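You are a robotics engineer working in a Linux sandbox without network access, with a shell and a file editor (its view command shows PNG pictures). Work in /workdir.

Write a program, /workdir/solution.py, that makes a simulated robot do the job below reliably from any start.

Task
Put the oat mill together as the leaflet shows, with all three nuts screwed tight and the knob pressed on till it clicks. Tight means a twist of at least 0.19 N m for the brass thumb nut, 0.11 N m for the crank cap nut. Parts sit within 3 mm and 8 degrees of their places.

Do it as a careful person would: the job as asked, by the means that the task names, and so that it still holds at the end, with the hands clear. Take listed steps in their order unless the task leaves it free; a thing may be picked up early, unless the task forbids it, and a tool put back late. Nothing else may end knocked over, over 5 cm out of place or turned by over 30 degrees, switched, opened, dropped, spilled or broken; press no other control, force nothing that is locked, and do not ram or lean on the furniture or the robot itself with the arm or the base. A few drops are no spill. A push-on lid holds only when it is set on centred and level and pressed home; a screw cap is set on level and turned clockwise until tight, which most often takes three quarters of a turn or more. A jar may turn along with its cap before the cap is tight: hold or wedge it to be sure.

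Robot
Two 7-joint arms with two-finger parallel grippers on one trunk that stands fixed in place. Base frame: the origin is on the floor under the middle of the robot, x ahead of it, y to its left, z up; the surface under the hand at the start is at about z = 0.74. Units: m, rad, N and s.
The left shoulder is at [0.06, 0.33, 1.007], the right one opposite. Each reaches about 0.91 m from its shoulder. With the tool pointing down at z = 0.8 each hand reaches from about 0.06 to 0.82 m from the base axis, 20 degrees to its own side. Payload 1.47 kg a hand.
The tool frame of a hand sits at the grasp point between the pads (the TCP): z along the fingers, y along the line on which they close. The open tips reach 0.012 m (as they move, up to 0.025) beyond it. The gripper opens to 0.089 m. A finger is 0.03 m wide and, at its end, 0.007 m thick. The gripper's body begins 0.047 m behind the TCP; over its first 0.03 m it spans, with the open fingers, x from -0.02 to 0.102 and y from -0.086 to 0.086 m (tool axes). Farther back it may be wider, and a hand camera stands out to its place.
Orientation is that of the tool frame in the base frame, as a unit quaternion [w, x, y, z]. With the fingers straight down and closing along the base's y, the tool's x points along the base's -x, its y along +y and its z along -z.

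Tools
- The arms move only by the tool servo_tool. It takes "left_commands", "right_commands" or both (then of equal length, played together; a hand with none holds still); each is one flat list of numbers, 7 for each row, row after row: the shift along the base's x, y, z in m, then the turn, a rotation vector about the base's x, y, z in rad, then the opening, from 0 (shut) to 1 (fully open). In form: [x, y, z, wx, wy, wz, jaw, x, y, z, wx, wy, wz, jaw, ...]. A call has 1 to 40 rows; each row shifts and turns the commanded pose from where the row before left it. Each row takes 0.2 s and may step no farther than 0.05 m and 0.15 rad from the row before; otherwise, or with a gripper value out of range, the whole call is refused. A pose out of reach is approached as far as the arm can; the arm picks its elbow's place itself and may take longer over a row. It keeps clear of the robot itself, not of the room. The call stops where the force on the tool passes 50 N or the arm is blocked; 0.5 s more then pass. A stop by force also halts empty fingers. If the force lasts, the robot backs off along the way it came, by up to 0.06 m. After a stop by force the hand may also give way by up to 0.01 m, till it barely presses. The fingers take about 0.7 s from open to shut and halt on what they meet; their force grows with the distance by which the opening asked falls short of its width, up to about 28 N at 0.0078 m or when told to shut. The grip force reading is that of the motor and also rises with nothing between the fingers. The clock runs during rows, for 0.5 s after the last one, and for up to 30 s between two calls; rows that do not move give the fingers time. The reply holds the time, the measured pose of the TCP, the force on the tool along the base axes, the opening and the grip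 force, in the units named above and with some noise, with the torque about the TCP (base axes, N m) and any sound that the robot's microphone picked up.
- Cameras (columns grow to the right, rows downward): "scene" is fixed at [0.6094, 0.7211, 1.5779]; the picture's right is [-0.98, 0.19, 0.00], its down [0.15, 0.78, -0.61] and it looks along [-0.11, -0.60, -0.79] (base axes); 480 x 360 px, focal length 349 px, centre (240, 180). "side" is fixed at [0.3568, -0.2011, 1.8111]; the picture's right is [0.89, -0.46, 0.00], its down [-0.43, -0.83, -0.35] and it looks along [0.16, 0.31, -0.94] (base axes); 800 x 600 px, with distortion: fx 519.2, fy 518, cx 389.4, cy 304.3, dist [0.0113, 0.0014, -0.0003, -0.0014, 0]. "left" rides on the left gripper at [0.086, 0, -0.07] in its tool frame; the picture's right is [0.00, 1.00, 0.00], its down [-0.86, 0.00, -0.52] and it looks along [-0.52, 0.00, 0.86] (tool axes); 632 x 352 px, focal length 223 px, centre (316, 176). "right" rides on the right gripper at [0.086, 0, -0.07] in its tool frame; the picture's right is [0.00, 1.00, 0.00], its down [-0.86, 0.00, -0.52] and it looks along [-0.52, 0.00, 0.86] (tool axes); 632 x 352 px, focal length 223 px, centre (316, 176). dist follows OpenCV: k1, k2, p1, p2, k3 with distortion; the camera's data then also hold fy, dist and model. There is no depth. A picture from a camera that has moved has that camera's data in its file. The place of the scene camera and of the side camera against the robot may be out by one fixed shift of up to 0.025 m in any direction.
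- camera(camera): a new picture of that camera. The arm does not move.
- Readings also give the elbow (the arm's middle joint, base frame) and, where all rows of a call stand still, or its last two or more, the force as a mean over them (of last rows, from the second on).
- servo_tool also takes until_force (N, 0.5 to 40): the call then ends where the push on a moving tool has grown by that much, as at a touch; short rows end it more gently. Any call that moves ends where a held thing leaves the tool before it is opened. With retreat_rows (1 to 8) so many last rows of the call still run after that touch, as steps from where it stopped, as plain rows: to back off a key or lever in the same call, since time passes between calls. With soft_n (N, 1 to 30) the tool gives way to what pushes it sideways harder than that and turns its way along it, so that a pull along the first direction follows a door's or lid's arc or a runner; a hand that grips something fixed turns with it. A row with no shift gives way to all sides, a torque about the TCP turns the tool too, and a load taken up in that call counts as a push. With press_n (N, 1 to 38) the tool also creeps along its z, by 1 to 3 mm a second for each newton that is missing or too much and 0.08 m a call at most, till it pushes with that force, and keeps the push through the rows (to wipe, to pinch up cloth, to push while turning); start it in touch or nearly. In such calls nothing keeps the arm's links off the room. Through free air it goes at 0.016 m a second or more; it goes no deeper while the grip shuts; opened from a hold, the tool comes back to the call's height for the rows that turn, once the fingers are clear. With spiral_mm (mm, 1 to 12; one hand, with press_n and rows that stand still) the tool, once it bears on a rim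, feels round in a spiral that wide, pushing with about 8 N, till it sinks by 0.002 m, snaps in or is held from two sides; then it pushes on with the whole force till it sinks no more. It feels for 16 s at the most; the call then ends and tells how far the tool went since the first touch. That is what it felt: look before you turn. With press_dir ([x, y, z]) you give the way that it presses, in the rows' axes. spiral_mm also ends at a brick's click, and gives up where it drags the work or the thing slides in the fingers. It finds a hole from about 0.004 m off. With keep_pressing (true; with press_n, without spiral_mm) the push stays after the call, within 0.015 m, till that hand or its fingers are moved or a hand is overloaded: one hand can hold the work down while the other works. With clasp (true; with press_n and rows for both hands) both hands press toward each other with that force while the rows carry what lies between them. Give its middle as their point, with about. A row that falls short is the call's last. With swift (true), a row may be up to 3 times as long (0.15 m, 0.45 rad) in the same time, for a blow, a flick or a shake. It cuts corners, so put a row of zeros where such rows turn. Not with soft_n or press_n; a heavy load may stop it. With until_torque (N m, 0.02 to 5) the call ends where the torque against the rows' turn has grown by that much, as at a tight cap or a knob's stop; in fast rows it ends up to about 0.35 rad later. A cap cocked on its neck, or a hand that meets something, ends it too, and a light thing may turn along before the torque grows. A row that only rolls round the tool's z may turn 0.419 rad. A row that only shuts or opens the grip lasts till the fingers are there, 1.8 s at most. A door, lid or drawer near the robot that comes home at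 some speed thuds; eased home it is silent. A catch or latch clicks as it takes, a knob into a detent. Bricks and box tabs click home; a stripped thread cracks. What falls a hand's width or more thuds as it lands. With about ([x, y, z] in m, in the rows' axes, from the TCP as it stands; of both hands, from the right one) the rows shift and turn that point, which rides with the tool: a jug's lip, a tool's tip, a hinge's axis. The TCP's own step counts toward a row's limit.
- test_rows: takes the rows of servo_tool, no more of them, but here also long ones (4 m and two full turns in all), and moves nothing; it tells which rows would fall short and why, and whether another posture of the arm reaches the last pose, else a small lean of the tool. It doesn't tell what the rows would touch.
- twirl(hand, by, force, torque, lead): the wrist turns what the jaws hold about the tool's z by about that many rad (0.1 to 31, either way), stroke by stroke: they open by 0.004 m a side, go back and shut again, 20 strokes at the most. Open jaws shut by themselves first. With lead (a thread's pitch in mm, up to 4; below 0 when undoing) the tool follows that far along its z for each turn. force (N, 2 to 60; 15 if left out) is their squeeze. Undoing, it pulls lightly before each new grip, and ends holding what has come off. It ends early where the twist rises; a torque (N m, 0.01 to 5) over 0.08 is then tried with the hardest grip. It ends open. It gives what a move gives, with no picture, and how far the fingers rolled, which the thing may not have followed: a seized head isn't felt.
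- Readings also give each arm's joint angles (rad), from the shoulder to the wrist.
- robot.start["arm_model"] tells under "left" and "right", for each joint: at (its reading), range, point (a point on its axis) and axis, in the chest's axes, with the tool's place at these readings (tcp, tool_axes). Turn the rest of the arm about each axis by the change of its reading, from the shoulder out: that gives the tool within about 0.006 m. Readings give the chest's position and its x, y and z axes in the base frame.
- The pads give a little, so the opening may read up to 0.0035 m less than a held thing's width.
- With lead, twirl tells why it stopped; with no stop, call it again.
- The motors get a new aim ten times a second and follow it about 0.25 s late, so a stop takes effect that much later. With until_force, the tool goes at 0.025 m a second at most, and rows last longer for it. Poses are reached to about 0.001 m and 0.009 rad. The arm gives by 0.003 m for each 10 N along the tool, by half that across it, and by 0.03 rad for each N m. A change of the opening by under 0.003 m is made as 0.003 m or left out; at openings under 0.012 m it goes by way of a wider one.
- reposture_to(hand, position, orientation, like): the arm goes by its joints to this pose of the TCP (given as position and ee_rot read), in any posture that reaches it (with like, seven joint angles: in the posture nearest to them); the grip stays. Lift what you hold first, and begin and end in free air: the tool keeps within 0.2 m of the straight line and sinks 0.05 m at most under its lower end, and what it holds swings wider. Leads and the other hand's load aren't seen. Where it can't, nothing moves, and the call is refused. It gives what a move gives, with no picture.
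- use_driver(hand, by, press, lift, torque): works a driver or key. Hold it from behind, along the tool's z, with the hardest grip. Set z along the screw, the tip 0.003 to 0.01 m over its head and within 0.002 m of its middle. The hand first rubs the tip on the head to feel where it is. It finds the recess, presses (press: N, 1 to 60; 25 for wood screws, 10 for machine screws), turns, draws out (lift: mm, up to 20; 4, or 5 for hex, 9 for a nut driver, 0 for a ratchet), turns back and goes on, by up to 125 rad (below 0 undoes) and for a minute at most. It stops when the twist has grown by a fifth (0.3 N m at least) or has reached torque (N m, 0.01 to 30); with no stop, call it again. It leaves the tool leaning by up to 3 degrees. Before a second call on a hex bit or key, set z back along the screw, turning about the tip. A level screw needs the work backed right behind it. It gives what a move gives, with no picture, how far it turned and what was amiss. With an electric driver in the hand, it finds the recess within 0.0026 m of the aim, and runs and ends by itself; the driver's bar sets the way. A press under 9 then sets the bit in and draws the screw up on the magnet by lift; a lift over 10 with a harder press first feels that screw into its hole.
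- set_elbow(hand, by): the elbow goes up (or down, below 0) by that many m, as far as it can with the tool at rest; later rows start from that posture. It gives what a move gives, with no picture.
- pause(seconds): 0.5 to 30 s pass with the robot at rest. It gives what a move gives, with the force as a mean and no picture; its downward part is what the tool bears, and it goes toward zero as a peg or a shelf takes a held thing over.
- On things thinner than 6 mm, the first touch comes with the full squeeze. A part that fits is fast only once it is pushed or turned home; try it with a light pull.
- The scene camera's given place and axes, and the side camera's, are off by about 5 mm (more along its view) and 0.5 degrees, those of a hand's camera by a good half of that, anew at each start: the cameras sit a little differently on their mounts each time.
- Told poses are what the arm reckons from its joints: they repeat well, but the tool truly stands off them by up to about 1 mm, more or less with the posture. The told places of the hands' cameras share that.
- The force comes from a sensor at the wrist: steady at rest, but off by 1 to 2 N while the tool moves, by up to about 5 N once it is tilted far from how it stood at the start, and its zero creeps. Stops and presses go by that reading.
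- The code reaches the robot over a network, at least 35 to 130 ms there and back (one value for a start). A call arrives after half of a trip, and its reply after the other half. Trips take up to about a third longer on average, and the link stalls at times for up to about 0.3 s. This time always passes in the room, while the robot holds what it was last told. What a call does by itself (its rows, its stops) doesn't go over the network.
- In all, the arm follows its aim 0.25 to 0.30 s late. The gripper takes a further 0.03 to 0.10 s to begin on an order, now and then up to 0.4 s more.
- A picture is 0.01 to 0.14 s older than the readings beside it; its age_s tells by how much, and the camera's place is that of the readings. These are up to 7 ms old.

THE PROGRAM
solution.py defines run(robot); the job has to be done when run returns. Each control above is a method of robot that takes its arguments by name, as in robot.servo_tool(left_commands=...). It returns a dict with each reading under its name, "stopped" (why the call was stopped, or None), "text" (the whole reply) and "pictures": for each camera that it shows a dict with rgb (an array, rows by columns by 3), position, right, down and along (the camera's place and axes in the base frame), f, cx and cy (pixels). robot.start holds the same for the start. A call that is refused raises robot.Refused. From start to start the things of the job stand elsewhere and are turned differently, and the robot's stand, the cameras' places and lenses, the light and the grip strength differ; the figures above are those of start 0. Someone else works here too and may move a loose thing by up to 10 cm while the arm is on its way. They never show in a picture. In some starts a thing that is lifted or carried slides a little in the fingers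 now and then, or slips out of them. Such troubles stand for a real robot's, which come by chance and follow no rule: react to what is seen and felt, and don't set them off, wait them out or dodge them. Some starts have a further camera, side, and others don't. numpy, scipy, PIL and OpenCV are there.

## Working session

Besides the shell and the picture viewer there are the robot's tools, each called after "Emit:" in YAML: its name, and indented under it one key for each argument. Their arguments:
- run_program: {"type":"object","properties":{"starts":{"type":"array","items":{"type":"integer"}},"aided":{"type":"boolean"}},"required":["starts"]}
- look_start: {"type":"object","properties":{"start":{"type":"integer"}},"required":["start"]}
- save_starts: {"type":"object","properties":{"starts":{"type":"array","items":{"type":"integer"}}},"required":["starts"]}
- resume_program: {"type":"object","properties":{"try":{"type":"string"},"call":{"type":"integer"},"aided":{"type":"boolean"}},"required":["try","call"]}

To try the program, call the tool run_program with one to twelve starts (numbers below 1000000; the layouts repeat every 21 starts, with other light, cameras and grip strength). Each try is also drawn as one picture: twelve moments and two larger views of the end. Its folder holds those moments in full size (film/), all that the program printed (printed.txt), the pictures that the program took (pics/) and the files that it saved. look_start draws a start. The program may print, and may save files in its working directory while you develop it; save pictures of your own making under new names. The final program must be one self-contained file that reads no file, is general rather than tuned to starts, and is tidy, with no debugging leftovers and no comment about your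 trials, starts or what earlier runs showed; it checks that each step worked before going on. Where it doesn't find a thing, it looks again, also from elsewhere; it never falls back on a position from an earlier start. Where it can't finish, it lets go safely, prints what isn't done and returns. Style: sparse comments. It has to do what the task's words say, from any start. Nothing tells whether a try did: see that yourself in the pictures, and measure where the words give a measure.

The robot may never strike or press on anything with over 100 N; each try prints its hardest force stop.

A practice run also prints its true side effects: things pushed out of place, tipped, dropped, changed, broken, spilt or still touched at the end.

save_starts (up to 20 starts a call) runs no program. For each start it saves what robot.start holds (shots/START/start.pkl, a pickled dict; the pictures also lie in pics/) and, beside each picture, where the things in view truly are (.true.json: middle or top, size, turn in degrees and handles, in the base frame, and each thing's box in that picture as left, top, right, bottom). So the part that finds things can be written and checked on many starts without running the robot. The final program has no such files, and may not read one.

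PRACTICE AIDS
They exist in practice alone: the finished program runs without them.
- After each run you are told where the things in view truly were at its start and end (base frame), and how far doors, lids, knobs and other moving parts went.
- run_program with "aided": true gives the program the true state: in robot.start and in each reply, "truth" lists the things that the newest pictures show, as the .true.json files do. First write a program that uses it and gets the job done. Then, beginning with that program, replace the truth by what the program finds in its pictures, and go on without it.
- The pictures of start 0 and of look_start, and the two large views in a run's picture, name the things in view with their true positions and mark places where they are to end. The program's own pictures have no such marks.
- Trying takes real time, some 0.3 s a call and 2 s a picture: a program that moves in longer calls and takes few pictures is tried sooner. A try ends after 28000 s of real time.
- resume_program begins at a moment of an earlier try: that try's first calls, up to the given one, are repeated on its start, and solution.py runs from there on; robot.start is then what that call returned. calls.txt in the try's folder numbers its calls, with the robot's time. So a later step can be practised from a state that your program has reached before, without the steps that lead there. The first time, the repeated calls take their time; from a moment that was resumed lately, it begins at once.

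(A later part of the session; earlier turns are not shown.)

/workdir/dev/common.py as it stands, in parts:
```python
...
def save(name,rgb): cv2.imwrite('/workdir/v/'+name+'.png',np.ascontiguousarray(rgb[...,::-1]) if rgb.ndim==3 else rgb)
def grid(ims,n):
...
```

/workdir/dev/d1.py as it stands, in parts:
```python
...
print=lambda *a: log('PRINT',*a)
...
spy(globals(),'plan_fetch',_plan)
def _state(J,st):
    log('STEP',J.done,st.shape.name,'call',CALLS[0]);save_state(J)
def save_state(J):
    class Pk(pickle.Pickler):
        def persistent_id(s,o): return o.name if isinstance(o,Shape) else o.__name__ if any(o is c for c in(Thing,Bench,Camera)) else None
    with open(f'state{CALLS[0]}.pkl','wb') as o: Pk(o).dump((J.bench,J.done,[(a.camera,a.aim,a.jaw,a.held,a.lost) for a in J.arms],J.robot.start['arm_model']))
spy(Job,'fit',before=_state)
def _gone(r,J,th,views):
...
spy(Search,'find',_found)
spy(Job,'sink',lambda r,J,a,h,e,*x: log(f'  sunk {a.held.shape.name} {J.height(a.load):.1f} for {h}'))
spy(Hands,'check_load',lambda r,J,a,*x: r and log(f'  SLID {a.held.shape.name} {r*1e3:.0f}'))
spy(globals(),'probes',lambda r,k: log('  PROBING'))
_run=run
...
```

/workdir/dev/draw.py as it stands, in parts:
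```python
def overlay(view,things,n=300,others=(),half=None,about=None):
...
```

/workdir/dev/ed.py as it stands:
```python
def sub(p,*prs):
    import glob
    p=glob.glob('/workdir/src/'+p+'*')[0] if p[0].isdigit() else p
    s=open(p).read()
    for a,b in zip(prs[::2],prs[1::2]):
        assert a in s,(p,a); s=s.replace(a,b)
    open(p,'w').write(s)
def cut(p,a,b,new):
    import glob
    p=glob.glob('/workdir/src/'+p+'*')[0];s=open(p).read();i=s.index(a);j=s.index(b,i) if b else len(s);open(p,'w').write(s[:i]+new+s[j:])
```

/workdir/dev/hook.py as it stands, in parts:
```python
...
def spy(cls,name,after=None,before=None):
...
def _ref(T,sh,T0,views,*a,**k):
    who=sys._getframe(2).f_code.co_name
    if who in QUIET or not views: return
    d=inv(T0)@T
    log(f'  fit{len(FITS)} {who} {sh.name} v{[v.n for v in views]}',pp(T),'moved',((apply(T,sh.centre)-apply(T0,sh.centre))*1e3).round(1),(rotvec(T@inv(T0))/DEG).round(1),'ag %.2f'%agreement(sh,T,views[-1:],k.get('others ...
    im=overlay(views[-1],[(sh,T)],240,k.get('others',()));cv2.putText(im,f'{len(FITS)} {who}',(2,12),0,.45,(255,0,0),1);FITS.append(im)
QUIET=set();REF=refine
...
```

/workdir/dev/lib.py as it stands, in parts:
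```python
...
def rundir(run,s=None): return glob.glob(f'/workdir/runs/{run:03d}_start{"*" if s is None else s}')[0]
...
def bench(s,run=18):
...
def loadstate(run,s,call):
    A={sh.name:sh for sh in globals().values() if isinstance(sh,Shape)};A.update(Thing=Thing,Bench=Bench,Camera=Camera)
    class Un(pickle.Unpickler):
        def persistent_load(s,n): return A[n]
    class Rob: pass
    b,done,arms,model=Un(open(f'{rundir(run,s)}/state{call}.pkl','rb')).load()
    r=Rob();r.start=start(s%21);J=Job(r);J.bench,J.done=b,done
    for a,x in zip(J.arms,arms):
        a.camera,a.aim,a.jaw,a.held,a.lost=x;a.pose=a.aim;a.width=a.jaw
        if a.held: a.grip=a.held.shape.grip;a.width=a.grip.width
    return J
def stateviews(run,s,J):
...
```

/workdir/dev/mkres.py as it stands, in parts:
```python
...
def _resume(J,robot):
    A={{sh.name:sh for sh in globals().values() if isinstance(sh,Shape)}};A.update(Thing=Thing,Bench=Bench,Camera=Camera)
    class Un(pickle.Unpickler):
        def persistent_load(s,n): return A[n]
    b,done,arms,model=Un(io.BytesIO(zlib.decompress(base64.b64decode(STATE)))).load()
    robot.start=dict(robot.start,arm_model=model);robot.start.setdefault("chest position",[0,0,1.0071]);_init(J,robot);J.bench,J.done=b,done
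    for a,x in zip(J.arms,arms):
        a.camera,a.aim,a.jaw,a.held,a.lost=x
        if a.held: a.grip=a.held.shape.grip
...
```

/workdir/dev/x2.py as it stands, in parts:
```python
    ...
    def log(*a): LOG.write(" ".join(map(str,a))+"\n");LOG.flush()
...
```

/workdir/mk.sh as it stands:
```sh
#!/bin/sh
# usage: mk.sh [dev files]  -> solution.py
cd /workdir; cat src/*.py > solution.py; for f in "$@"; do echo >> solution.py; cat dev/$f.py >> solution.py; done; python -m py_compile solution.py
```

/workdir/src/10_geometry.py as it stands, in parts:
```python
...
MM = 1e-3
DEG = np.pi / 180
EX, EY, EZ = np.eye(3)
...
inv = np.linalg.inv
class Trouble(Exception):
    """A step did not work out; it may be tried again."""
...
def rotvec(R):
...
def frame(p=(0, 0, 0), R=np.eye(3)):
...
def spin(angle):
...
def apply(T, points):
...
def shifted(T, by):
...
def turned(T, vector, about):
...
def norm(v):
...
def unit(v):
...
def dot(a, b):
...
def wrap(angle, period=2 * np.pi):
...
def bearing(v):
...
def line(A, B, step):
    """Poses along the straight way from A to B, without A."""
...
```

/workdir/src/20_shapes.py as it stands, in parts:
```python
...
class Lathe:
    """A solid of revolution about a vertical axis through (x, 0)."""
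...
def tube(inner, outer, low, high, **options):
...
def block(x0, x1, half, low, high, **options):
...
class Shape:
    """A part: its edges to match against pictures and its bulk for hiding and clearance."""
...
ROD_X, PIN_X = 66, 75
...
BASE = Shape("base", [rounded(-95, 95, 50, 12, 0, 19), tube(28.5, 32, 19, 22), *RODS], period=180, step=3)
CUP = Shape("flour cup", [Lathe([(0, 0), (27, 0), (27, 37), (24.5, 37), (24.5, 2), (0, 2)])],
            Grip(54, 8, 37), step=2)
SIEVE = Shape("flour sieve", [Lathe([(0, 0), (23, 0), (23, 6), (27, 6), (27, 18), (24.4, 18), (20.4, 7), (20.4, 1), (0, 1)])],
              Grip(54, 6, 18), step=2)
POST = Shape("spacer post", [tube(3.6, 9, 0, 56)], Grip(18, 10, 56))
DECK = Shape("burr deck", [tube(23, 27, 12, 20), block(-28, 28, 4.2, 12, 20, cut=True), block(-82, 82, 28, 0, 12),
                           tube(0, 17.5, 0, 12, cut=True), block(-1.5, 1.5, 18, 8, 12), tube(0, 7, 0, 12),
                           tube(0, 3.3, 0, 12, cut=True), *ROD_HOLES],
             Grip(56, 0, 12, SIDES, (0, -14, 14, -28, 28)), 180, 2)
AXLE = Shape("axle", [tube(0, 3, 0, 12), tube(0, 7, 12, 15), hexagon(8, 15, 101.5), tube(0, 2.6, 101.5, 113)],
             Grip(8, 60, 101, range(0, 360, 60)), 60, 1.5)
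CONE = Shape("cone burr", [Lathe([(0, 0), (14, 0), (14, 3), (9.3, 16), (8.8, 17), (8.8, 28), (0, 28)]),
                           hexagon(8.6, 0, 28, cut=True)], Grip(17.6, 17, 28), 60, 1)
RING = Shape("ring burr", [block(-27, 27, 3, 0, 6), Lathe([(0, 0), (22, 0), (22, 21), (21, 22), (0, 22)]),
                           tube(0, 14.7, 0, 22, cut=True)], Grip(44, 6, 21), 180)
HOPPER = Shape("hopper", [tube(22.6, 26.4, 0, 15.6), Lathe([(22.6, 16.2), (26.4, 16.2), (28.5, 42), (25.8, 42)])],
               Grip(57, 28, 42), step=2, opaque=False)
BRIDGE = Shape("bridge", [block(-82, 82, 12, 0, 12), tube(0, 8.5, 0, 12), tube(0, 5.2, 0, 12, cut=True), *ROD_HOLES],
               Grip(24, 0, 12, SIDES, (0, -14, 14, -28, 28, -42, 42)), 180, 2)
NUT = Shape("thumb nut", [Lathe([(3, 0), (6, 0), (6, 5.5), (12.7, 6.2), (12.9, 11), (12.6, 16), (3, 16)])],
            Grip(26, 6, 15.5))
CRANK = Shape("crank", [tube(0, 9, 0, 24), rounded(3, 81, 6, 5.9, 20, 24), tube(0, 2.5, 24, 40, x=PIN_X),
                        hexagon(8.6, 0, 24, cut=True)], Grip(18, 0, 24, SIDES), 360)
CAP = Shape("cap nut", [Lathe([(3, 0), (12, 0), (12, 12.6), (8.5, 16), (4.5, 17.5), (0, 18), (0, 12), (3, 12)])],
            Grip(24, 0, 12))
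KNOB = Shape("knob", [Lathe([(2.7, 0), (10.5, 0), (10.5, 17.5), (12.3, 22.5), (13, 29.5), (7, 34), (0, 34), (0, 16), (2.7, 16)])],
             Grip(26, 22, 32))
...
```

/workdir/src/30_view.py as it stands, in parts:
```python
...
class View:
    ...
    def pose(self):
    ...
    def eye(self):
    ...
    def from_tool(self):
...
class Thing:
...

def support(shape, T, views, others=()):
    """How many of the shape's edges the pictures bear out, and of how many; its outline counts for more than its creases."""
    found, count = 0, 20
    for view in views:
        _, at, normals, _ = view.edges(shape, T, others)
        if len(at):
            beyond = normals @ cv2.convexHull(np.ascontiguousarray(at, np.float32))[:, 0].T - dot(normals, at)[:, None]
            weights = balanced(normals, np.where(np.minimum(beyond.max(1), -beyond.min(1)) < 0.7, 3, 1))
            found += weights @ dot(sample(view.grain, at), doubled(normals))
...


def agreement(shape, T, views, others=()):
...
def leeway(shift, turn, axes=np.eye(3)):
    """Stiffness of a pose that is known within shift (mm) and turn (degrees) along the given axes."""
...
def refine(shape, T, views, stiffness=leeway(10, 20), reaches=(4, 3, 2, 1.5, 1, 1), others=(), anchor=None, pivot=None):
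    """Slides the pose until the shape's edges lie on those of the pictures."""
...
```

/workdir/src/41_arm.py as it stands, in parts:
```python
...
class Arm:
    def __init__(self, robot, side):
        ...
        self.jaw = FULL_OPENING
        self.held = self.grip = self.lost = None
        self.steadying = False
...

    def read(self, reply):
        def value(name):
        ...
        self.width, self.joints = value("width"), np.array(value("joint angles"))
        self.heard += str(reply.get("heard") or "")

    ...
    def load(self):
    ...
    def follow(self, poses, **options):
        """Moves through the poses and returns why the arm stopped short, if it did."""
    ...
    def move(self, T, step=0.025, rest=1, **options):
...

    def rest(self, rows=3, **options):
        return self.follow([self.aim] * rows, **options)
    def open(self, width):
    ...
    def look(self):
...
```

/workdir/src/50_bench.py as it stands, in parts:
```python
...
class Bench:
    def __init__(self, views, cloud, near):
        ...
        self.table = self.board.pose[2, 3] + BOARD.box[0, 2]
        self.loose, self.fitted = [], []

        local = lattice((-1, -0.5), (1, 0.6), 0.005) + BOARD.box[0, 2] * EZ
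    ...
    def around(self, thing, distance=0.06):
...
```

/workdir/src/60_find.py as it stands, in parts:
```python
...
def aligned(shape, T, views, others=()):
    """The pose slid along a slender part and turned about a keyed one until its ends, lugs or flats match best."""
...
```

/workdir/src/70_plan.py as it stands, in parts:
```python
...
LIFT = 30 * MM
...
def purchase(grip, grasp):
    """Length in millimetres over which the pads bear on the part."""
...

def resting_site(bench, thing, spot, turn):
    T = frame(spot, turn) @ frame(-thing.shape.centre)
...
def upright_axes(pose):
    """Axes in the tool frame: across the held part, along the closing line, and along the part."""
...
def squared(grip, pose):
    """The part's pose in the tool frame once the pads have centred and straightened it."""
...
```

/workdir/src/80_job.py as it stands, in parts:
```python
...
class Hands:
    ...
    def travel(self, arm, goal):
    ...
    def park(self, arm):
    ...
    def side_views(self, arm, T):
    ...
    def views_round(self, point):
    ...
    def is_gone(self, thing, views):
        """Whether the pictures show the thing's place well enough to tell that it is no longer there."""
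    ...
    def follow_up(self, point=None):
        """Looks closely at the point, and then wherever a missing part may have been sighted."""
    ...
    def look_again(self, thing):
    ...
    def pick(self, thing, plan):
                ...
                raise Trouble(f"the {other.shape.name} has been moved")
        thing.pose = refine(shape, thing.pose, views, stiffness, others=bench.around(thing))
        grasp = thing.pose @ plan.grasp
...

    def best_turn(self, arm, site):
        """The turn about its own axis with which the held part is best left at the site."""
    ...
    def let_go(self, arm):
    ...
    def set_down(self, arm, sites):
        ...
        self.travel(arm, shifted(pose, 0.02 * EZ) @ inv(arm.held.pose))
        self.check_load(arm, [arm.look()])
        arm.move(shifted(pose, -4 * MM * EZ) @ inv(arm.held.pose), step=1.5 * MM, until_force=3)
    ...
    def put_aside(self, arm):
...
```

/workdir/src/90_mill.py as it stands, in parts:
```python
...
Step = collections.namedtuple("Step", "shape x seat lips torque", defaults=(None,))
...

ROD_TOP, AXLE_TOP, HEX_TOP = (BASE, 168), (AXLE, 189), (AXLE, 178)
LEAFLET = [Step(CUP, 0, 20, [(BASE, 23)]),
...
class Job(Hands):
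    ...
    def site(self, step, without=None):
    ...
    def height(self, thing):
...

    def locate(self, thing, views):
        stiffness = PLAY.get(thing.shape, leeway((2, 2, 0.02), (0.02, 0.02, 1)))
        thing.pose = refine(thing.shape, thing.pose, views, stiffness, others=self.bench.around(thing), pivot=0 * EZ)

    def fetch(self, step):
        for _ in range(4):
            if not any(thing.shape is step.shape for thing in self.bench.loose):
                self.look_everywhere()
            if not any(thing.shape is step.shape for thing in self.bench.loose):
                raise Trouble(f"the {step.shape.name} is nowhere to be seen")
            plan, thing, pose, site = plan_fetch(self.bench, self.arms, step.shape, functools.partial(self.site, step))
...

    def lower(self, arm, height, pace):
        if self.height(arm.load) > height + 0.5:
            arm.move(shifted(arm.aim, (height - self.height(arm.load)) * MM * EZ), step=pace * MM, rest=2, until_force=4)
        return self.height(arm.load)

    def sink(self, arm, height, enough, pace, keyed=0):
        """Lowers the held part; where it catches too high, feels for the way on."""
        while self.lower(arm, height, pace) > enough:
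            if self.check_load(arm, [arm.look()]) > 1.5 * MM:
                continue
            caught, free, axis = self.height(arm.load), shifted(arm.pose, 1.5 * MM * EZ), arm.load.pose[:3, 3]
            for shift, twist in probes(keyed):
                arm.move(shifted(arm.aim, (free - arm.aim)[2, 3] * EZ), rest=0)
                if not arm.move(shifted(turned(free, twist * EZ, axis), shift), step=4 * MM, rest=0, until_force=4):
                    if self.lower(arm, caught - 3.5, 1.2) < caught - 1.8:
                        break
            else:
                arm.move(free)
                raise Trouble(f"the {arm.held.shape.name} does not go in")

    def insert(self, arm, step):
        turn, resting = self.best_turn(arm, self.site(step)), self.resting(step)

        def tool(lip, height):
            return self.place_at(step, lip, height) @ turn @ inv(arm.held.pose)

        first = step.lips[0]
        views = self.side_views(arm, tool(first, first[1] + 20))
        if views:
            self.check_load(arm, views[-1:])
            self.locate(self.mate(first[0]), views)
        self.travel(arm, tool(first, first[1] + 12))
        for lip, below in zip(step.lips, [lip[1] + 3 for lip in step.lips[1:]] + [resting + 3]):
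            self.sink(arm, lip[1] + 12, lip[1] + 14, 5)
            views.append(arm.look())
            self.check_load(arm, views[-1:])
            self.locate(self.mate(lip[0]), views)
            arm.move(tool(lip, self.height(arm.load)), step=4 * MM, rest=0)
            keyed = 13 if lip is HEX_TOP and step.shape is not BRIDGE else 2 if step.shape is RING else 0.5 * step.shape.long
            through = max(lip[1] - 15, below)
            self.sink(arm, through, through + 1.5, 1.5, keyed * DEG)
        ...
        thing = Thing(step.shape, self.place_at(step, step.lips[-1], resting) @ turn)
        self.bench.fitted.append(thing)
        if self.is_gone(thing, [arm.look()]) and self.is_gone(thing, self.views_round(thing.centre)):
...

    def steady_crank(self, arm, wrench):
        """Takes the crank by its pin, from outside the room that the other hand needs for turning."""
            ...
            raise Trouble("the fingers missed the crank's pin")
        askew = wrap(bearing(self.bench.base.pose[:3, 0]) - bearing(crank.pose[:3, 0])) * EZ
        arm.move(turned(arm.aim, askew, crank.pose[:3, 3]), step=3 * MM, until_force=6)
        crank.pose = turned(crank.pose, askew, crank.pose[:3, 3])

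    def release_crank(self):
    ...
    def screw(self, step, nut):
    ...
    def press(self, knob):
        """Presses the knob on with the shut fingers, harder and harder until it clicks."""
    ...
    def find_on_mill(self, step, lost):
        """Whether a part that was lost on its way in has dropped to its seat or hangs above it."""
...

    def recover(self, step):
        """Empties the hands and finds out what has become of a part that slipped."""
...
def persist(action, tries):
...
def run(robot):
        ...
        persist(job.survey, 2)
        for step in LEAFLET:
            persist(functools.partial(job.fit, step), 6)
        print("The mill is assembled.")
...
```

View /workdir/v/a.png

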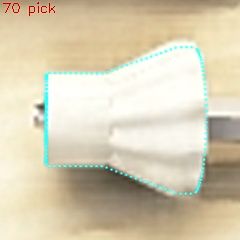

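```bash
cd /workdir/dev; cat > c7.py <<'E'
from lib import *
import re
L=open(rundir(24,22)+'/log.txt').read()
J=loadstate(24,22,int(re.findall(r'STEP 7 .* call (\d+)',L)[1]));V=stateviews(24,22,J)
m=re.findall(r'pick ring burr v\[(\d+), (\d+)\] \[(\S+) (\S+) (\S+) yaw (\S+)',L)[1]
a,b=int(m[0]),int(m[1]);T=frame(np.float64(m[2:5])*MM,spin(float(m[5])*DEG))
save('a',grid([overlay(v,[(RING,T)],360,half=.03) for v in (V[a-2],V[a],V[b])]+[overlay(V[b+1],[(RING,V[b+1].load[0].pose)],360,half=.03)],4))
print(re.findall(r'PLAN ring.*',L)[1])
E
python c7.py; ./lg 24 30 489 497 140
```

```text
PLAN ring burr [643.6 144.8 749.5 yaw -177.1 lean 0.0@-141] cost 6.2 left pitch 50 w 44+7  cpu 116
 #490 722s l servo 1 [-1. -0.4 -0.2] -> [572.2 -10.7 985.4] F [ 0.3 0.9 -1.3] w44.0
 #491 726s l servo 20 [ 0. 0. -26.6] uf4} -> [572.2 -9.9 958.5] F [ 0.5 0.7 -1.3] w44.0
 sunk ring burr 173.7 for 174
 #492 730s l servo 16 [ 0. 0. -65.7] uf4} -> [572.3 -10.5 892.6] F [ 0.4 0.9 -1.5] w44.0
 sunk ring burr 107.8 for 108
 fit70 check_load ring burr v[112] [-21.4 0.2 30.5 yaw 90.2 lean 129.8@0] moved [-0. 0. -0.1] [-0. -0. 0.] ag 0.48
 fit71 locate burr deck v[109, 110, 111, 112] [581.6 -11.1 824.8 yaw -90.1 lean 0.0@-111] moved [-0.5 -0.9 -0. ] [-0. 0. 0.] ag 0.60
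 #494 731s l servo 1 [-0.3 -0.7 -0.7] -> [571.7 -10.4 891.8] F [ 0.3 0.6 -1.7] w44.0
 #495 734s l servo 13 [ 0. 0. -16.] uf4} -> [571.9 -11. 877.6] F [ 0.4 1. -1.5] w44.0 row 12 (left hand): touch"}
 fit72 check_load ring burr v[113] [-21.5 0.2 30.5 yaw 90.3 lean 129.8@0] moved [-0.1 -0. -0.1] [-0. -0. 0.] ag 0.53
 PROBING
 #497 735s l servo 1 [0. 0. 1.5] -> [572. -11.1 879.8] F [ 0.5 0.7 -1.5] w44.0
```

View /workdir/v/a.png

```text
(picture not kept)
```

```bash
cd /workdir; cp -r src /tmp/src_before
python - <<'E'
import sys;sys.path.insert(0,'dev')
from ed import sub,cut
sub('20','''[block(-27, 27, 3, 0, 6), Lathe([(0, 0), (22, 0), (22, 21), (21, 22), (0, 22)]),
                           tube(0, 14.7, 0, 22, cut=True)]''','''[block(-27, 27, 3, 0, 6), tube(0, 21.8, 0, 21.8),
                           Lathe([(0, 0), (15.8, 0), (14.7, 21.8), (0, 21.8)], cut=True)]''',
'''CUP = Shape(''','''THREADS = {x: Shape(f"thread at {x}", [tube(0, 2.8, 155, 168, x=rod) for rod in (-ROD_X, ROD_X) if x in (rod, 0)], period=180, step=0.6)
           for x in (-ROD_X, 0, ROD_X)}
CUP = Shape(''')
sub('30','''def support(''','''class Tracing:
    """A shape's edges just as one picture shows them, to tell later whether it has shifted."""

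    def __init__(self, shape, T, view):
        points, at, normals, gain = view.edges(shape, T)
        offsets, clear = view.offsets(at, normals, 1.5) if len(at) else np.zeros((2, 0))
        points = points + gain * (offsets / dot(gain, gain))[:, None]
        self.centre = shape.centre
        self.points = apply(inv(T), points[clear > 0.2])
        self.tangents = unit(np.cross(gain, points - view.eye))[clear > 0.2] @ T[:3, :3]

    def edges(self, eye):
        return self.points, self.tangents


def support(''')
sub('41','self.held = self.grip = self.lost = None','self.held = self.grip = self.tracing = self.lost = None',
'''        self.heard +=''','''        self.force = np.array(value("contact_force"))
        self.heard +=''',
'''    def rest(self''','''    def settle(self, T, twist=0.02, **options):
        """Goes to a pose close by in a small detour over it, since the arm ignores very short moves."""
        return self.follow([*line(self.aim, shifted(turned(T, twist * EZ, self.load.centre), 1.6 * MM * EZ), 6 * MM), T], **options)

    def rest(self''')
cut('80','''        thing.pose = refine(shape, thing.pose, views, stiffness, others=bench.around(thing))''','''    def best_turn''','''        others = bench.around(thing)
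        thing.pose = refine(shape, thing.pose, views, stiffness, others=others)
        grasp = thing.pose @ plan.grasp
        arm.move(grasp @ frame(-0.04 * EZ), rest=0)
        blocked = arm.move(grasp, step=4 * MM, until_force=6)
        if not blocked:
            views.append(arm.look())
            if shape is CONE:
                thing.pose = aligned(shape, thing.pose, views, others)
            thing.pose = refine(shape, thing.pose, views, stiffness, (2, 1.5, 1, 1), others)
            arm.open(0)
        if blocked or abs(arm.width + MM - plan.grip.width) > 3.5 * MM:
            arm.open(plan.grip.width + plan.spread)
            arm.move(grasp @ frame(-0.04 * EZ), step=8 * MM)
            self.look_again(thing)
            raise Trouble(f"the fingers missed the {shape.name}")
        bench.loose.remove(thing)
        arm.held, arm.grip = Thing(shape, squared(plan.grip, inv(arm.pose) @ thing.pose)), plan.grip
        width, view = arm.width, arm.look().from_tool()
        self.fit_load(arm, shape, view, 0.2, 0.2 if level else 1)
        arm.tracing = Tracing(shape, arm.held.pose, view)
        arm.move(shifted(grasp, LIFT * EZ), step=6 * MM)
        slid = self.check_load(arm, arm.look())
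        if (slid and purchase(plan.grip, inv(arm.held.pose @ plan.grip.frame)) < 3) or arm.width < width - 2 * MM:
            arm.move(grasp, step=2 * MM, until_force=3)
            self.let_go(arm)
            arm.lost = thing
            raise Trouble(f"the {shape.name} slid in the fingers")

    def fit_load(self, arm, shape, view, along, pitch):
        held = arm.held
        stiffness = leeway((0.3, 0.5, along), (0.1, pitch, 0.1 if arm.grip.flat else 2), upright_axes(held.pose))
        held.pose = refine(shape, held.pose, [view], stiffness, (2, 1.5, 1, 1), pivot=apply(inv(held.pose), 0.017 * EZ))

    def check_load(self, arm, view):
        """Corrects where the part sits in the fingers and returns how far it has slid."""
        held, view = arm.held, view.from_tool()
        down = unit(-arm.pose[2, :3] * [1, 0, 1])
        slide = max(np.arange(0, min(arm.grip.high - arm.grip.low + 4, 30)) * MM,
                    key=lambda by: agreement(arm.tracing, shifted(held.pose, by * down), [view]) - 0.08 * (by > 0))
        held.pose = shifted(held.pose, slide * down)
        self.fit_load(arm, arm.tracing, view, *((1, 1) if slide else (0.1, 0.2)))
        return slide

''')
sub('80','self.check_load(arm, [arm.look()])','self.check_load(arm, arm.look())')
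cut('90','''ROD_TOP, AXLE_TOP''','''    def resting''','''LEFT_ROD, BOTH_RODS, RIGHT_ROD = ((thread, 168) for thread in THREADS.values())
AXLE_TOP, HEX_TOP = (AXLE, 189), (AXLE, 178)
LEAFLET = [Step(CUP, 0, 20, [(BASE, 23)]),
           Step(SIEVE, 0, 51, [(CUP, 57)]),
           Step(POST, -ROD_X, 20, [LEFT_ROD]),
           Step(POST, ROD_X, 20, [RIGHT_ROD]),
           Step(DECK, 0, 76, [BOTH_RODS]),
           Step(AXLE, 0, 76, [(DECK, 88)]),
           Step(CONE, 0, 91, [AXLE_TOP, HEX_TOP]),
           Step(RING, 0, 88, [AXLE_TOP, (DECK, 96)]),
           Step(HOPPER, 0, 96, [AXLE_TOP, (RING, 110)]),
           Step(POST, -ROD_X, 88, [LEFT_ROD]),
           Step(POST, ROD_X, 88, [RIGHT_ROD]),
           Step(BRIDGE, 0, 144, [AXLE_TOP, HEX_TOP, BOTH_RODS]),
           Step(NUT, -ROD_X, 156, [LEFT_ROD], 0.19),
           Step(NUT, ROD_X, 156, [RIGHT_ROD], 0.19),
           Step(CRANK, 0, 156, [AXLE_TOP, HEX_TOP]),
           Step(CAP, 0, 180, [(CRANK, 189)], 0.11),
           Step(KNOB, PIN_X, 180, [(CRANK, 195)])]
THREAD = 6.4
TORQUE_RESERVE = 1.45
LOOSENESS = {AXLE: leeway((1, 1, 0.3), (1, 1, 0.3)), CRANK: leeway((2, 2, 0.3), (1, 1, 5)),
             **dict.fromkeys(THREADS.values(), leeway((0.7, 0.7, 0.5), (0.02, 0.02, 0.2)))}
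SIDE_PLAY = 0.55 * MM
TWIST_PLAY = {CONE: 7 * DEG, CRANK: 7 * DEG, RING: 2 * DEG, DECK: 0.5 * DEG, BRIDGE: 0.5 * DEG}


class Groping:
    """The odds of where a hole lies against where it was seen, as sideways shifts and a twist in units of the play."""

    def __init__(self, shape, seen):
        self.seen, self.play = seen, np.array([SIDE_PLAY, SIDE_PLAY, TWIST_PLAY.get(shape, 1)])
        steps = np.arange(-6, 6.1, 0.5)
        self.guesses = np.array(list(itertools.product(steps, steps, steps[3:-3] if shape in TWIST_PLAY else [0])))
        self.odds = np.exp(-norm(self.guesses * [0.8, 0.8, 0.4 if shape.period == 60 * DEG or shape is CRANK else 1.2]))

    def after_catch(self, pose, push):
        """The pose to try next, after the part has caught at this one and was pushed sideways."""
        away = self.guesses - np.r_[(pose - self.seen)[:2, 3], rotvec(pose @ inv(self.seen))[2]] / self.play
        self.odds *= 1 - 0.97 * np.exp(-(norm(away) / 1.3) ** 4)
        self.odds *= np.exp(min(norm(push), 1.5) * np.tanh(away @ unit(push)))
        x, y, twist = self.guesses[self.odds.argmax()] * self.play
        return frame((self.seen[0, 3] + x, self.seen[1, 3] + y, pose[2, 3]), spin(twist) @ self.seen)


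class Job(Hands):
    def __init__(self, robot):
        super().__init__(robot, [step.shape for step in LEAFLET])
        self.done = 0

    def mate(self, shape):
        return next(thing for thing in (self.bench.base, *self.bench.threads, *self.bench.fitted) if thing.shape is shape)

    def place_at(self, step, lip, height):
        """Pose of the part at this height in the mill when it is in line with the lip."""
        base, mate = self.bench.base.pose, self.mate(lip[0]).pose
        spot = apply(mate, [step.x * MM, 0, base[2, 3] + lip[1] * MM - mate[2, 3]])
        yaw = bearing(base[:3, 0])
        if lip[0] is not AXLE or step.shape in (CONE, CRANK):
            yaw += wrap(bearing(mate[:3, 0]) - yaw, lip[0].period or 1e-6)
        return frame(np.r_[spot[:2], base[2, 3] + height * MM], spin(yaw))

''')
cut('90','''    def locate(''','''    def fetch''','''    def locate(self, thing, views):
        shape, others = thing.shape, self.bench.around(thing)
        if thing in self.bench.threads:
            thing.pose, others = self.bench.base.pose, self.bench.fitted
        if shape is CRANK:
            thing.pose = max(thing.pose @ spin(np.arange(-60, 61, 1.5) * DEG), key=lambda T: agreement(shape, T, views, others))
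        stiffness = LOOSENESS.get(shape, leeway((2, 2, 0.02), (0.02, 0.02, 1)))
        thing.pose = refine(shape, thing.pose, views, stiffness, (3, 2, 1.5, 1, 1), others, pivot=0 * EZ)

''')
cut('90','''    def lower(''','''        self.bench.fitted.append(thing)''','''    def lower(self, arm, height, pace):
        if self.height(arm.load) > height + 1:
            arm.move(shifted(arm.aim, (height - self.height(arm.load)) * MM * EZ), step=pace * MM, rest=2, until_force=4 + pace / 2)
        return self.height(arm.load)

    def sink(self, arm, seen, height, enough, pace):
        """Lowers the held part along the axis of the pose seen; where it catches too high, feels for the way on."""
        weight, ledge, tries = arm.force, np.inf, 0
        while self.lower(arm, height, pace) > enough:
            if self.height(arm.load) < ledge - 3:
                if self.check_load(arm, arm.look()) > 1.5 * MM:
                    continue
                groping = Groping(arm.held.shape, seen if ledge == np.inf else frame(seen[:3, 3], arm.load.pose))
                ledge = self.height(arm.load)
            target = groping.after_catch(arm.load.pose, (arm.force - weight) * [1, 1, 0])
            lag = (arm.aim - arm.pose)[:3, 3] * [0.7, 0.7, 0]
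            arm.settle(shifted(target @ inv(arm.held.pose), lag + MM * EZ), 0, until_force=10)
            tries += 1
            if tries > 40:
                raise Trouble(f"the {arm.held.shape.name} does not go in")

    def insert(self, arm, step):
        turn, resting = self.best_turn(arm, self.site(step)), self.resting(step)

        def tool(lip, height):
            return self.place_at(step, lip, height) @ turn @ inv(arm.held.pose)

        first = step.lips[0]
        views = self.side_views(arm, tool(first, first[1] + 20))
        if views:
            self.check_load(arm, views[-1])
        self.travel(arm, tool(first, first[1] + 12))
        for lip, below in zip(step.lips, [lip[1] + 3 for lip in step.lips[1:]] + [resting + 3]):
            self.sink(arm, arm.load.pose, lip[1] + 12, lip[1] + 14, 5)
            if lip is not HEX_TOP:
                views.append(arm.look())
                self.check_load(arm, views[-1])
                self.locate(self.mate(lip[0]), views)
                arm.settle(tool(lip, self.height(arm.load)))
            through = max(lip[1] - 15, below)
            self.sink(arm, self.place_at(step, lip, through) @ turn, through, through + 2, 1.6)
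        self.sink(arm, arm.load.pose, resting + 8, resting + 10, 5)
        self.sink(arm, arm.load.pose, resting - 6, resting + (1.5 if step.shape is CAP else 2.2), 1.6)
        if step.shape is CRANK:
            self.straighten(arm, arm.load.pose)
        yaw = spin(bearing(self.let_go(arm).pose[:3, 0]))
        thing = Thing(step.shape, frame(self.place_at(step, step.lips[-1], resting)[:3, 3], yaw))
        if step.shape is CONE:
            self.mate(AXLE).pose = frame(self.mate(AXLE).pose[:3, 3], yaw)
''')
sub('90','''    def steady_crank(''','''    def straighten(self, arm, crank):
        """Turns the crank, held at this pose, in line with the bridge and returns its new pose."""
        askew = wrap(bearing(self.bench.base.pose[:3, 0]) - bearing(crank[:3, 0])) * EZ
        before = arm.pose
        if norm(askew) > 2 * DEG:
            arm.move(turned(arm.aim, askew, crank[:3, 3]), step=3 * MM, until_force=6)
        return arm.pose @ inv(before) @ crank

    def steady_crank(''','''        askew = wrap(bearing(self.bench.base.pose[:3, 0]) - bearing(crank.pose[:3, 0])) * EZ
        arm.move(turned(arm.aim, askew, crank.pose[:3, 3]), step=3 * MM, until_force=6)
        crank.pose = turned(crank.pose, askew, crank.pose[:3, 3])
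''','''        crank.pose = self.straighten(arm, crank.pose)
''')
sub('50','''        self.loose, self.fitted = [], []
''','''        self.threads = [Thing(shape, self.base.pose) for shape in THREADS.values()]
        self.loose, self.fitted = [], []
''')
sub('dev/d1.py',"lambda r,J,a,h,e,*x:","lambda r,J,a,s,h,e,*x:","{J.height(a.load):.1f} for {h}'","{J.height(a.load):.1f} for {h} off {((a.load.pose-s)[:2,3]*1e3).round(1)}'",
"spy(globals(),'probes',lambda r,k: log('  PROBING'))","""_off=lambda T,g: np.r_[(T-g.seen)[:2,3]*1e3,rotvec(T@inv(g.seen))[2]/DEG].round(1)
spy(Groping,'after_catch',lambda r,g,T,push: log('  PROBING z%.1f'%(T[2,3]*1e3-749),_off(T,g),'push',push[:2].round(1),'next',_off(r,g)))""")
sub('dev/sm',"        if 'PROBING' in l: o.append(f'probe{step}#{n}')","""        if 'PROBING' in l:
            if not(o and o[-1].startswith(f'p{step}#')): o.append(f'p{step}#{n}x0')
            a,b=o[-1].split('x');o[-1]=f'{a}x{int(b)+1}'""")
sub('dev/hook.py',"    if who in QUIET or not views: return\n","    if who in QUIET or not views: return\n    if isinstance(sh,Tracing): sh.name='trace';sh.radius=.03\n")
E
./mk.sh draw hook d1; sed -n 40,44p runs/017_start21/log.txt | cut -c1-160; cat src/35_calibrate.py | head -70
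```

```text
  #38 1084s l servo 3 [0. 0. 0.]  -> [ 359.9  369.8 1086.7] F [-0.2 -0.5 -1.2] w36.1  
  #39 1088s l repos  -> [ 632.6   88.4 1012.3] F [-0.4 -0.4 -1.2] w36.1  
  #40 1089s l servo 4 [  0.   0. -50.]  -> [631.9  88.5 962. ] F [-0.1 -0.3 -0.9] w36.1  
  #42 1151s l twirl {'by': 25, 'lead': 1, 'torque': 0.165} -> [631.6  88.9 957.9] F [-0.  -0.6 -1.3] w35.7 {'fingers rolled': 21.118, 'strokes': 7} 
[-1.4, -1.9, 0.5] [0.1, -0.03, 0.03] [-0.08  0.65  0.73  1.31 -0.44  1.35 -2.78]


def features(view):
    """Directions in the camera's frame and unit descriptors of the picture's marked spots."""
    sift = cv2.SIFT_create(1500, contrastThreshold=0.015, enable_precise_upscale=True)
    keys, descriptors = sift.detectAndCompute(cv2.cvtColor(view.rgb, cv2.COLOR_RGB2GRAY), cv2.erode(view.free, np.ones((13, 13))))
    if not keys:
        return np.zeros((0, 3)), np.zeros((0, 128), np.float32)
    return view.rays(np.array([key.pt for key in keys])) @ view.pose[:3, :3], unit(np.sqrt(descriptors))


def matches(views, found, slack):
    """Pairs of features that look alike and whose rays miss each other by less than slack pixels."""
    pairs, rays = [], []
    for i, j in itertools.combinations([k for k, entry in enumerate(found) if len(entry[0]) > 2], 2):
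        a, b = views[i].pose, views[j].pose
        if norm((b - a)[:3, 3]) < 0.02:
            continue
        u, v = found[i][0] @ a[:3, :3].T, found[j][0] @ b[:3, :3].T
        miss = np.float32(unit(np.cross((b - a)[:3, 3], u))) @ np.float32(v.T)
        alike = np.where(abs(miss) < slack / views[i].picture["f"], found[i][1] @ found[j][1].T, 0)
        rows, best = np.arange(len(u)), alike.argmax(1)
        first, mutual = alike[rows, best], alike.argmax(0)[best] == rows
        alike[rows, best] = 0
        good = mutual & (first > 0.88) & (1 - first < 0.6 * (1 - alike.max(1)))
        pairs += [(i, j)] * good.sum()
        rays.append(np.stack([found[i][0][good], found[j][0][best[good]]], 1))
    return np.array(pairs), np.concatenate(rays)


def calibrate(views):
    """Finds how the camera truly sits, from the open fingers and from shared features; returns those as points."""
    camera, told = views[0].camera, np.array([view.told for view in views])
    found = [features(view) for view in views]
    blend = View(dict(views[0].picture, rgb=np.mean([view.rgb for view in views], 0)), camera, FULL_OPENING).from_tool()
    outline, tangents = finger_outline(FULL_OPENING)

    def error(x):
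        return frame(x[:3] * MM, rot(x[3:] * DEG))

    def sights(x):
        T = (told @ error(x))[pairs]
        return T[:, 0, :3, 3], T[:, 1, :3, 3], *np.einsum("nkij,nkj->kni", T[..., :3, :3], rays)

    def misses(x):
        a, b, u, v = sights(x)
        first, second = np.cross(b - a, u), np.cross(b - a, v)
        return views[0].picture["f"] * dot(first, v) / np.hypot(norm(first), norm(second))

    def residuals(x):
        return np.r_[misses(x), np.tile(dot(pixels(blend.picture, blend.told @ error(x), outline) - seen, normals), weight)]

    x = np.zeros(6)
    for slack, scale, weight in ((12, 1.5, 0), (6, 3, 40), (3, 0.5, 40), (2, 0.25, 40)):
        pairs, rays = matches(views, found, slack)
        if len(pairs) < 100:
            raise Trouble("the pictures have too little in common")
        at = blend.pixels(outline)
        normals = unit(blend.pixels(outline + MM * tangents) - at) @ [[0, 1], [-1, 0]]
        seen = at + normals * blend.offsets(at, normals, slack)[0][:, None]
        x = least_squares(residuals, x, loss="cauchy", f_scale=scale, x_scale=[1, 1, 1, 0.1, 0.1, 0.1]).x
        camera.error = error(x)
    a, b, u, v = sights(x)
    normal = np.cross(u, v)
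    depth = dot(np.cross(b - a, v), normal) / np.maximum(dot(normal, normal), 1e-9)
    return (a + depth[:, None] * u)[(abs(misses(x)) < 0.4) & (norm(normal) > 0.2) & (depth > 0.05)]
```

```bash
cd /workdir; grep -E "#3[67] " runs/017_start21/log.txt | cut -c1-150; python - <<'E'
import sys;sys.path.insert(0,'dev')
from ed import sub,cut
cut('90','    def recover(','def persist','''    def recover(self):
        """Empties the hands and finds out what has become of a part that slipped or was dragged along."""
        fitted = self.bench.fitted
        self.release_crank()
        for arm in self.arms:
            if arm.held:
                self.put_aside(arm)
                if fitted and self.is_gone(fitted[-1], self.views_round(fitted[-1].centre)):
                    arm.lost, self.done = fitted.pop(), self.done - 1
            if arm.lost:
                lost, arm.lost = arm.lost, None
                if not self.find_on_mill(LEAFLET[self.done], lost):
                    self.follow_up(lost.centre)

    def fit_next(self):
        self.recover()
        step = LEAFLET[self.done]
        if len(self.bench.fitted) == self.done:
            arm = self.fetch(step)
            for each in self.arms:
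                each.heard = ""
            self.insert(arm, step)
        if step.torque:
            self.screw(step, self.bench.fitted[-1])
        if step.shape is KNOB:
            self.press(self.bench.fitted[-1])
        self.done += 1

    def assemble(self, count):
        while self.done < count:
            self.fit_next()

    def withdraw(self):
        self.release_crank()
        for arm in self.arms:
            if arm.held:
                with contextlib.suppress(Trouble):
                    self.put_aside(arm)
            if arm.held:
                arm.move(shifted(arm.aim, -0.4 * EZ), step=5 * MM, until_force=3)
                self.let_go(arm)
            self.park(arm)


''')
sub('90','''        for step in LEAFLET:
            persist(functools.partial(job.fit, step), 6)''','''        for count in range(1, len(LEAFLET) + 1):
            persist(functools.partial(job.assemble, count), 7)''')
sub('dev/d1.py',"def _state(J,st):\n","def _state(J):\n    st=LEAFLET[J.done]\n","spy(Job,'fit',","spy(Job,'fit_next',")
sub('dev/lib.py',"for sh in globals().values() if isinstance(sh,Shape)};A.update","for sh in [*globals().values(),*THREADS.values()] if isinstance(sh,Shape)};A.update")
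sub('dev/mkres.py',"for sh in globals().values() if","for sh in [*globals().values(),*THREADS.values()] if")
E
cd dev; cat > c8.py <<'E'
from lib import *
import re
# tracing: false slides in later views, cone yaw by scan
for s in (22,30,31):
    L=open(rundir(24,s)+'/log.txt').read()
    J=loadstate(24,s,int(re.search(r'STEP 6 cone burr call (\d+)',L)[1]));V=stateviews(24,s,J)
    m=re.search(r'pick cone burr v\[(\d+), (\d+)\] \[(\S+) (\S+) (\S+) yaw (\S+)',L)
    vs=[V[int(m[1])],V[int(m[2])]];T=frame(np.array([float(m[i]) for i in (3,4,5)])*MM)
    T=refine(CONE,aligned(CONE,T,vs),vs,leeway((5,5,.1),(.1,.1,3)),(2,1.5,1,1));print('cone',bearing(T[:3,0])/DEG%60,{22:-88,30:145,31:-76}[s]%60)
    arm=J.arms[0];o=[];last=None
    for v in V:
        if not v.load: last=None;continue
        sh=v.load[0].shape;arm.pose=v.tool;arm.grip=sh.grip
        if last is not sh:
            arm.held=Thing(sh,inv(v.tool)@v.load[0].pose);P0=arm.held.pose;arm.tracing=Tracing(sh,P0,v.from_tool());last=sh;o.append(f'\n{sh.name} {len(arm.tracing.points)}:')
        sl=J.check_load(arm,v);o.append('%.0f/%.1f/%.2f'%(sl*1e3,norm((arm.held.pose-P0)[:3,3])*1e3,agreement(arm.tracing,arm.held.pose,[v.from_tool()])))
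    if s==30: print('\n'.join(l[:130] for l in ' '.join(o).split('\n')))
    else: print([x for x in o if x[0] not in '0\n'])
g=Groping(CONE,np.eye(4));T=np.eye(4)
for k in range(14): T=g.after_catch(T,np.zeros(3));print((T[:2,3]*1e3).round(1),round(rotvec(T)[2]/DEG),end=' ')
g=Groping(POST,np.eye(4));T=np.eye(4);print()
for k in range(40): T=g.after_catch(T,np.zeros(3));print((T[:2,3]*1e3).round(1),end=' ')
E
python c8.py
```

```text
  #36 1082s r servo 3 [0. 0. 0.]  -> [639.1  -5.5 948. ] F [-1.2 -2.3 -0.3] w6.0  
cone 32.58472195166067 32
['2/1.5/0.32']
cone 22.55431805002933 25

flour cup 196: 0/0.0/0.76 
flour cup 203: 0/0.0/0.76 0/0.1/0.61 0/0.1/0.63 0/0.2/0.71 
flour sieve 172: 0/0.0/0.76 0/0.1/0.65 0/0.1/0.66 0/0.1/0.63 
spacer post 65: 0/0.0/0.74 0/0.1/0.66 0/0.1/0.55 0/0.0/0.60 
spacer post 68: 0/0.0/0.75 0/0.0/0.57 0/0.1/0.59 0/0.1/0.60 0/0.2/0.60 
burr deck 531: 0/0.0/0.77 0/0.1/0.68 0/0.1/0.64 0/0.0/0.66 0/0.0/0.63 
axle 189: 0/0.0/0.65 0/0.1/0.53 0/0.1/0.42 0/0.2/0.50 
cone burr 74: 0/0.0/0.64 0/0.1/0.41 0/0.2/0.45 0/0.2/0.40 0/0.1/0.39 0/0.1/0.39 0/0.1/0.44 0/0.2/0.38 0/0.2/0.31 0/0.8/0.15 0/1.1/
ring burr 227: 0/0.0/0.78 0/0.0/0.64 0/0.0/0.63 0/0.0/0.63 0/0.2/0.53 0/0.1/0.62 
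hopper 318: 0/0.0/0.64 0/0.0/0.50 0/0.1/0.52 0/0.1/0.45 0/0.1/0.55 
spacer post 129: 0/0.0/0.80 0/0.1/0.77 0/0.2/0.78 0/0.2/0.75 0/0.2/0.72 
spacer post 109: 0/0.0/0.78 0/0.1/0.75 0/0.1/0.75 0/0.1/0.70 0/0.1/0.72 
bridge 215: 0/0.0/0.77 3/2.9/0.67 0/2.9/0.67 0/2.9/0.58 0/2.9/0.60 0/2.9/0.57 0/3.0/0.56 
thumb nut 118: 0/0.0/0.77 0/0.0/0.60 0/0.0/0.71 0/0.1/0.71 
thumb nut 107: 0/0.0/0.76 0/0.0/0.68 0/0.0/0.70 0/0.0/0.61 0/0.1/0.61 0/0.2/0.71 
thumb nut 95: 0/0.0/0.76 0/0.1/0.73 0/0.1/0.72 0/0.0/0.66 
crank 265: 0/0.0/0.76 0/0.1/0.54 0/0.0/0.51 0/0.0/0.46 0/0.1/0.45 0/0.1/0.46 
cap nut 82: 0/0.0/0.80 0/0.0/0.77 0/0.0/0.74 0/0.1/0.72
cone 42.773881440635726 44
['1/1.1/0.29', '2/2.8/0.27', '1/4.0/0.32', '1/4.7/0.42', '1/5.5/0.39']
[0. 0.] -10 [0. 0.] 10 [-0.8  0. ] -4 [0.8 0. ] 4 [ 0.  -0.8] -4 [0.  0.8] 4 [-0.3  0. ] 21 [0.  0.3] -21 [0.6 0.6] -7 [-0.6 -0.6] 7 [ 0.6 -0.6] -18 [ 0.6 -0.6] 18 [-0.6 -0.6] -18 [0.6 0.6] 18 
[-0.8 -0.3] [0.8 0.3] [-0.3  0.8] [ 0.3 -0.8] [-1.1  0.6] [ 1.1 -0.6] [-0.6 -1.1] [0.6 1.1] [-1.6 -0.3] [-0.3  1.6] [ 0.3 -1.6] [1.6 0.3] [-1.4 -1.1] [ 1.1 -1.4] [-1.1  1.4] [1.4 1.1] [-1.9  0.8] [-0.8 -1.9] [0.8 1.9] [ 1.9 -0.8] [-2.5  0. ] [ 0.  -2.5] [0.  2.5] [2.5 0. ] [-2.2 -1.1] [-1.1  2.2] [ 1.1 -2.2] [2.2 1.1] [0. 0.] [-1.9  1.6] [-1.6 -1.9] [1.6 1.9] [ 1.9 -1.6] [-2.8  1.1] [-1.1 -2.8] [1.1 2.8] [ 2.8 -1.1] [-3.  -0.8] [-0.8  3. ] [ 0.8 -3. ] 
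```

```bash
cd /workdir; ./mk.sh draw hook d1
```

```text
(no output)
```

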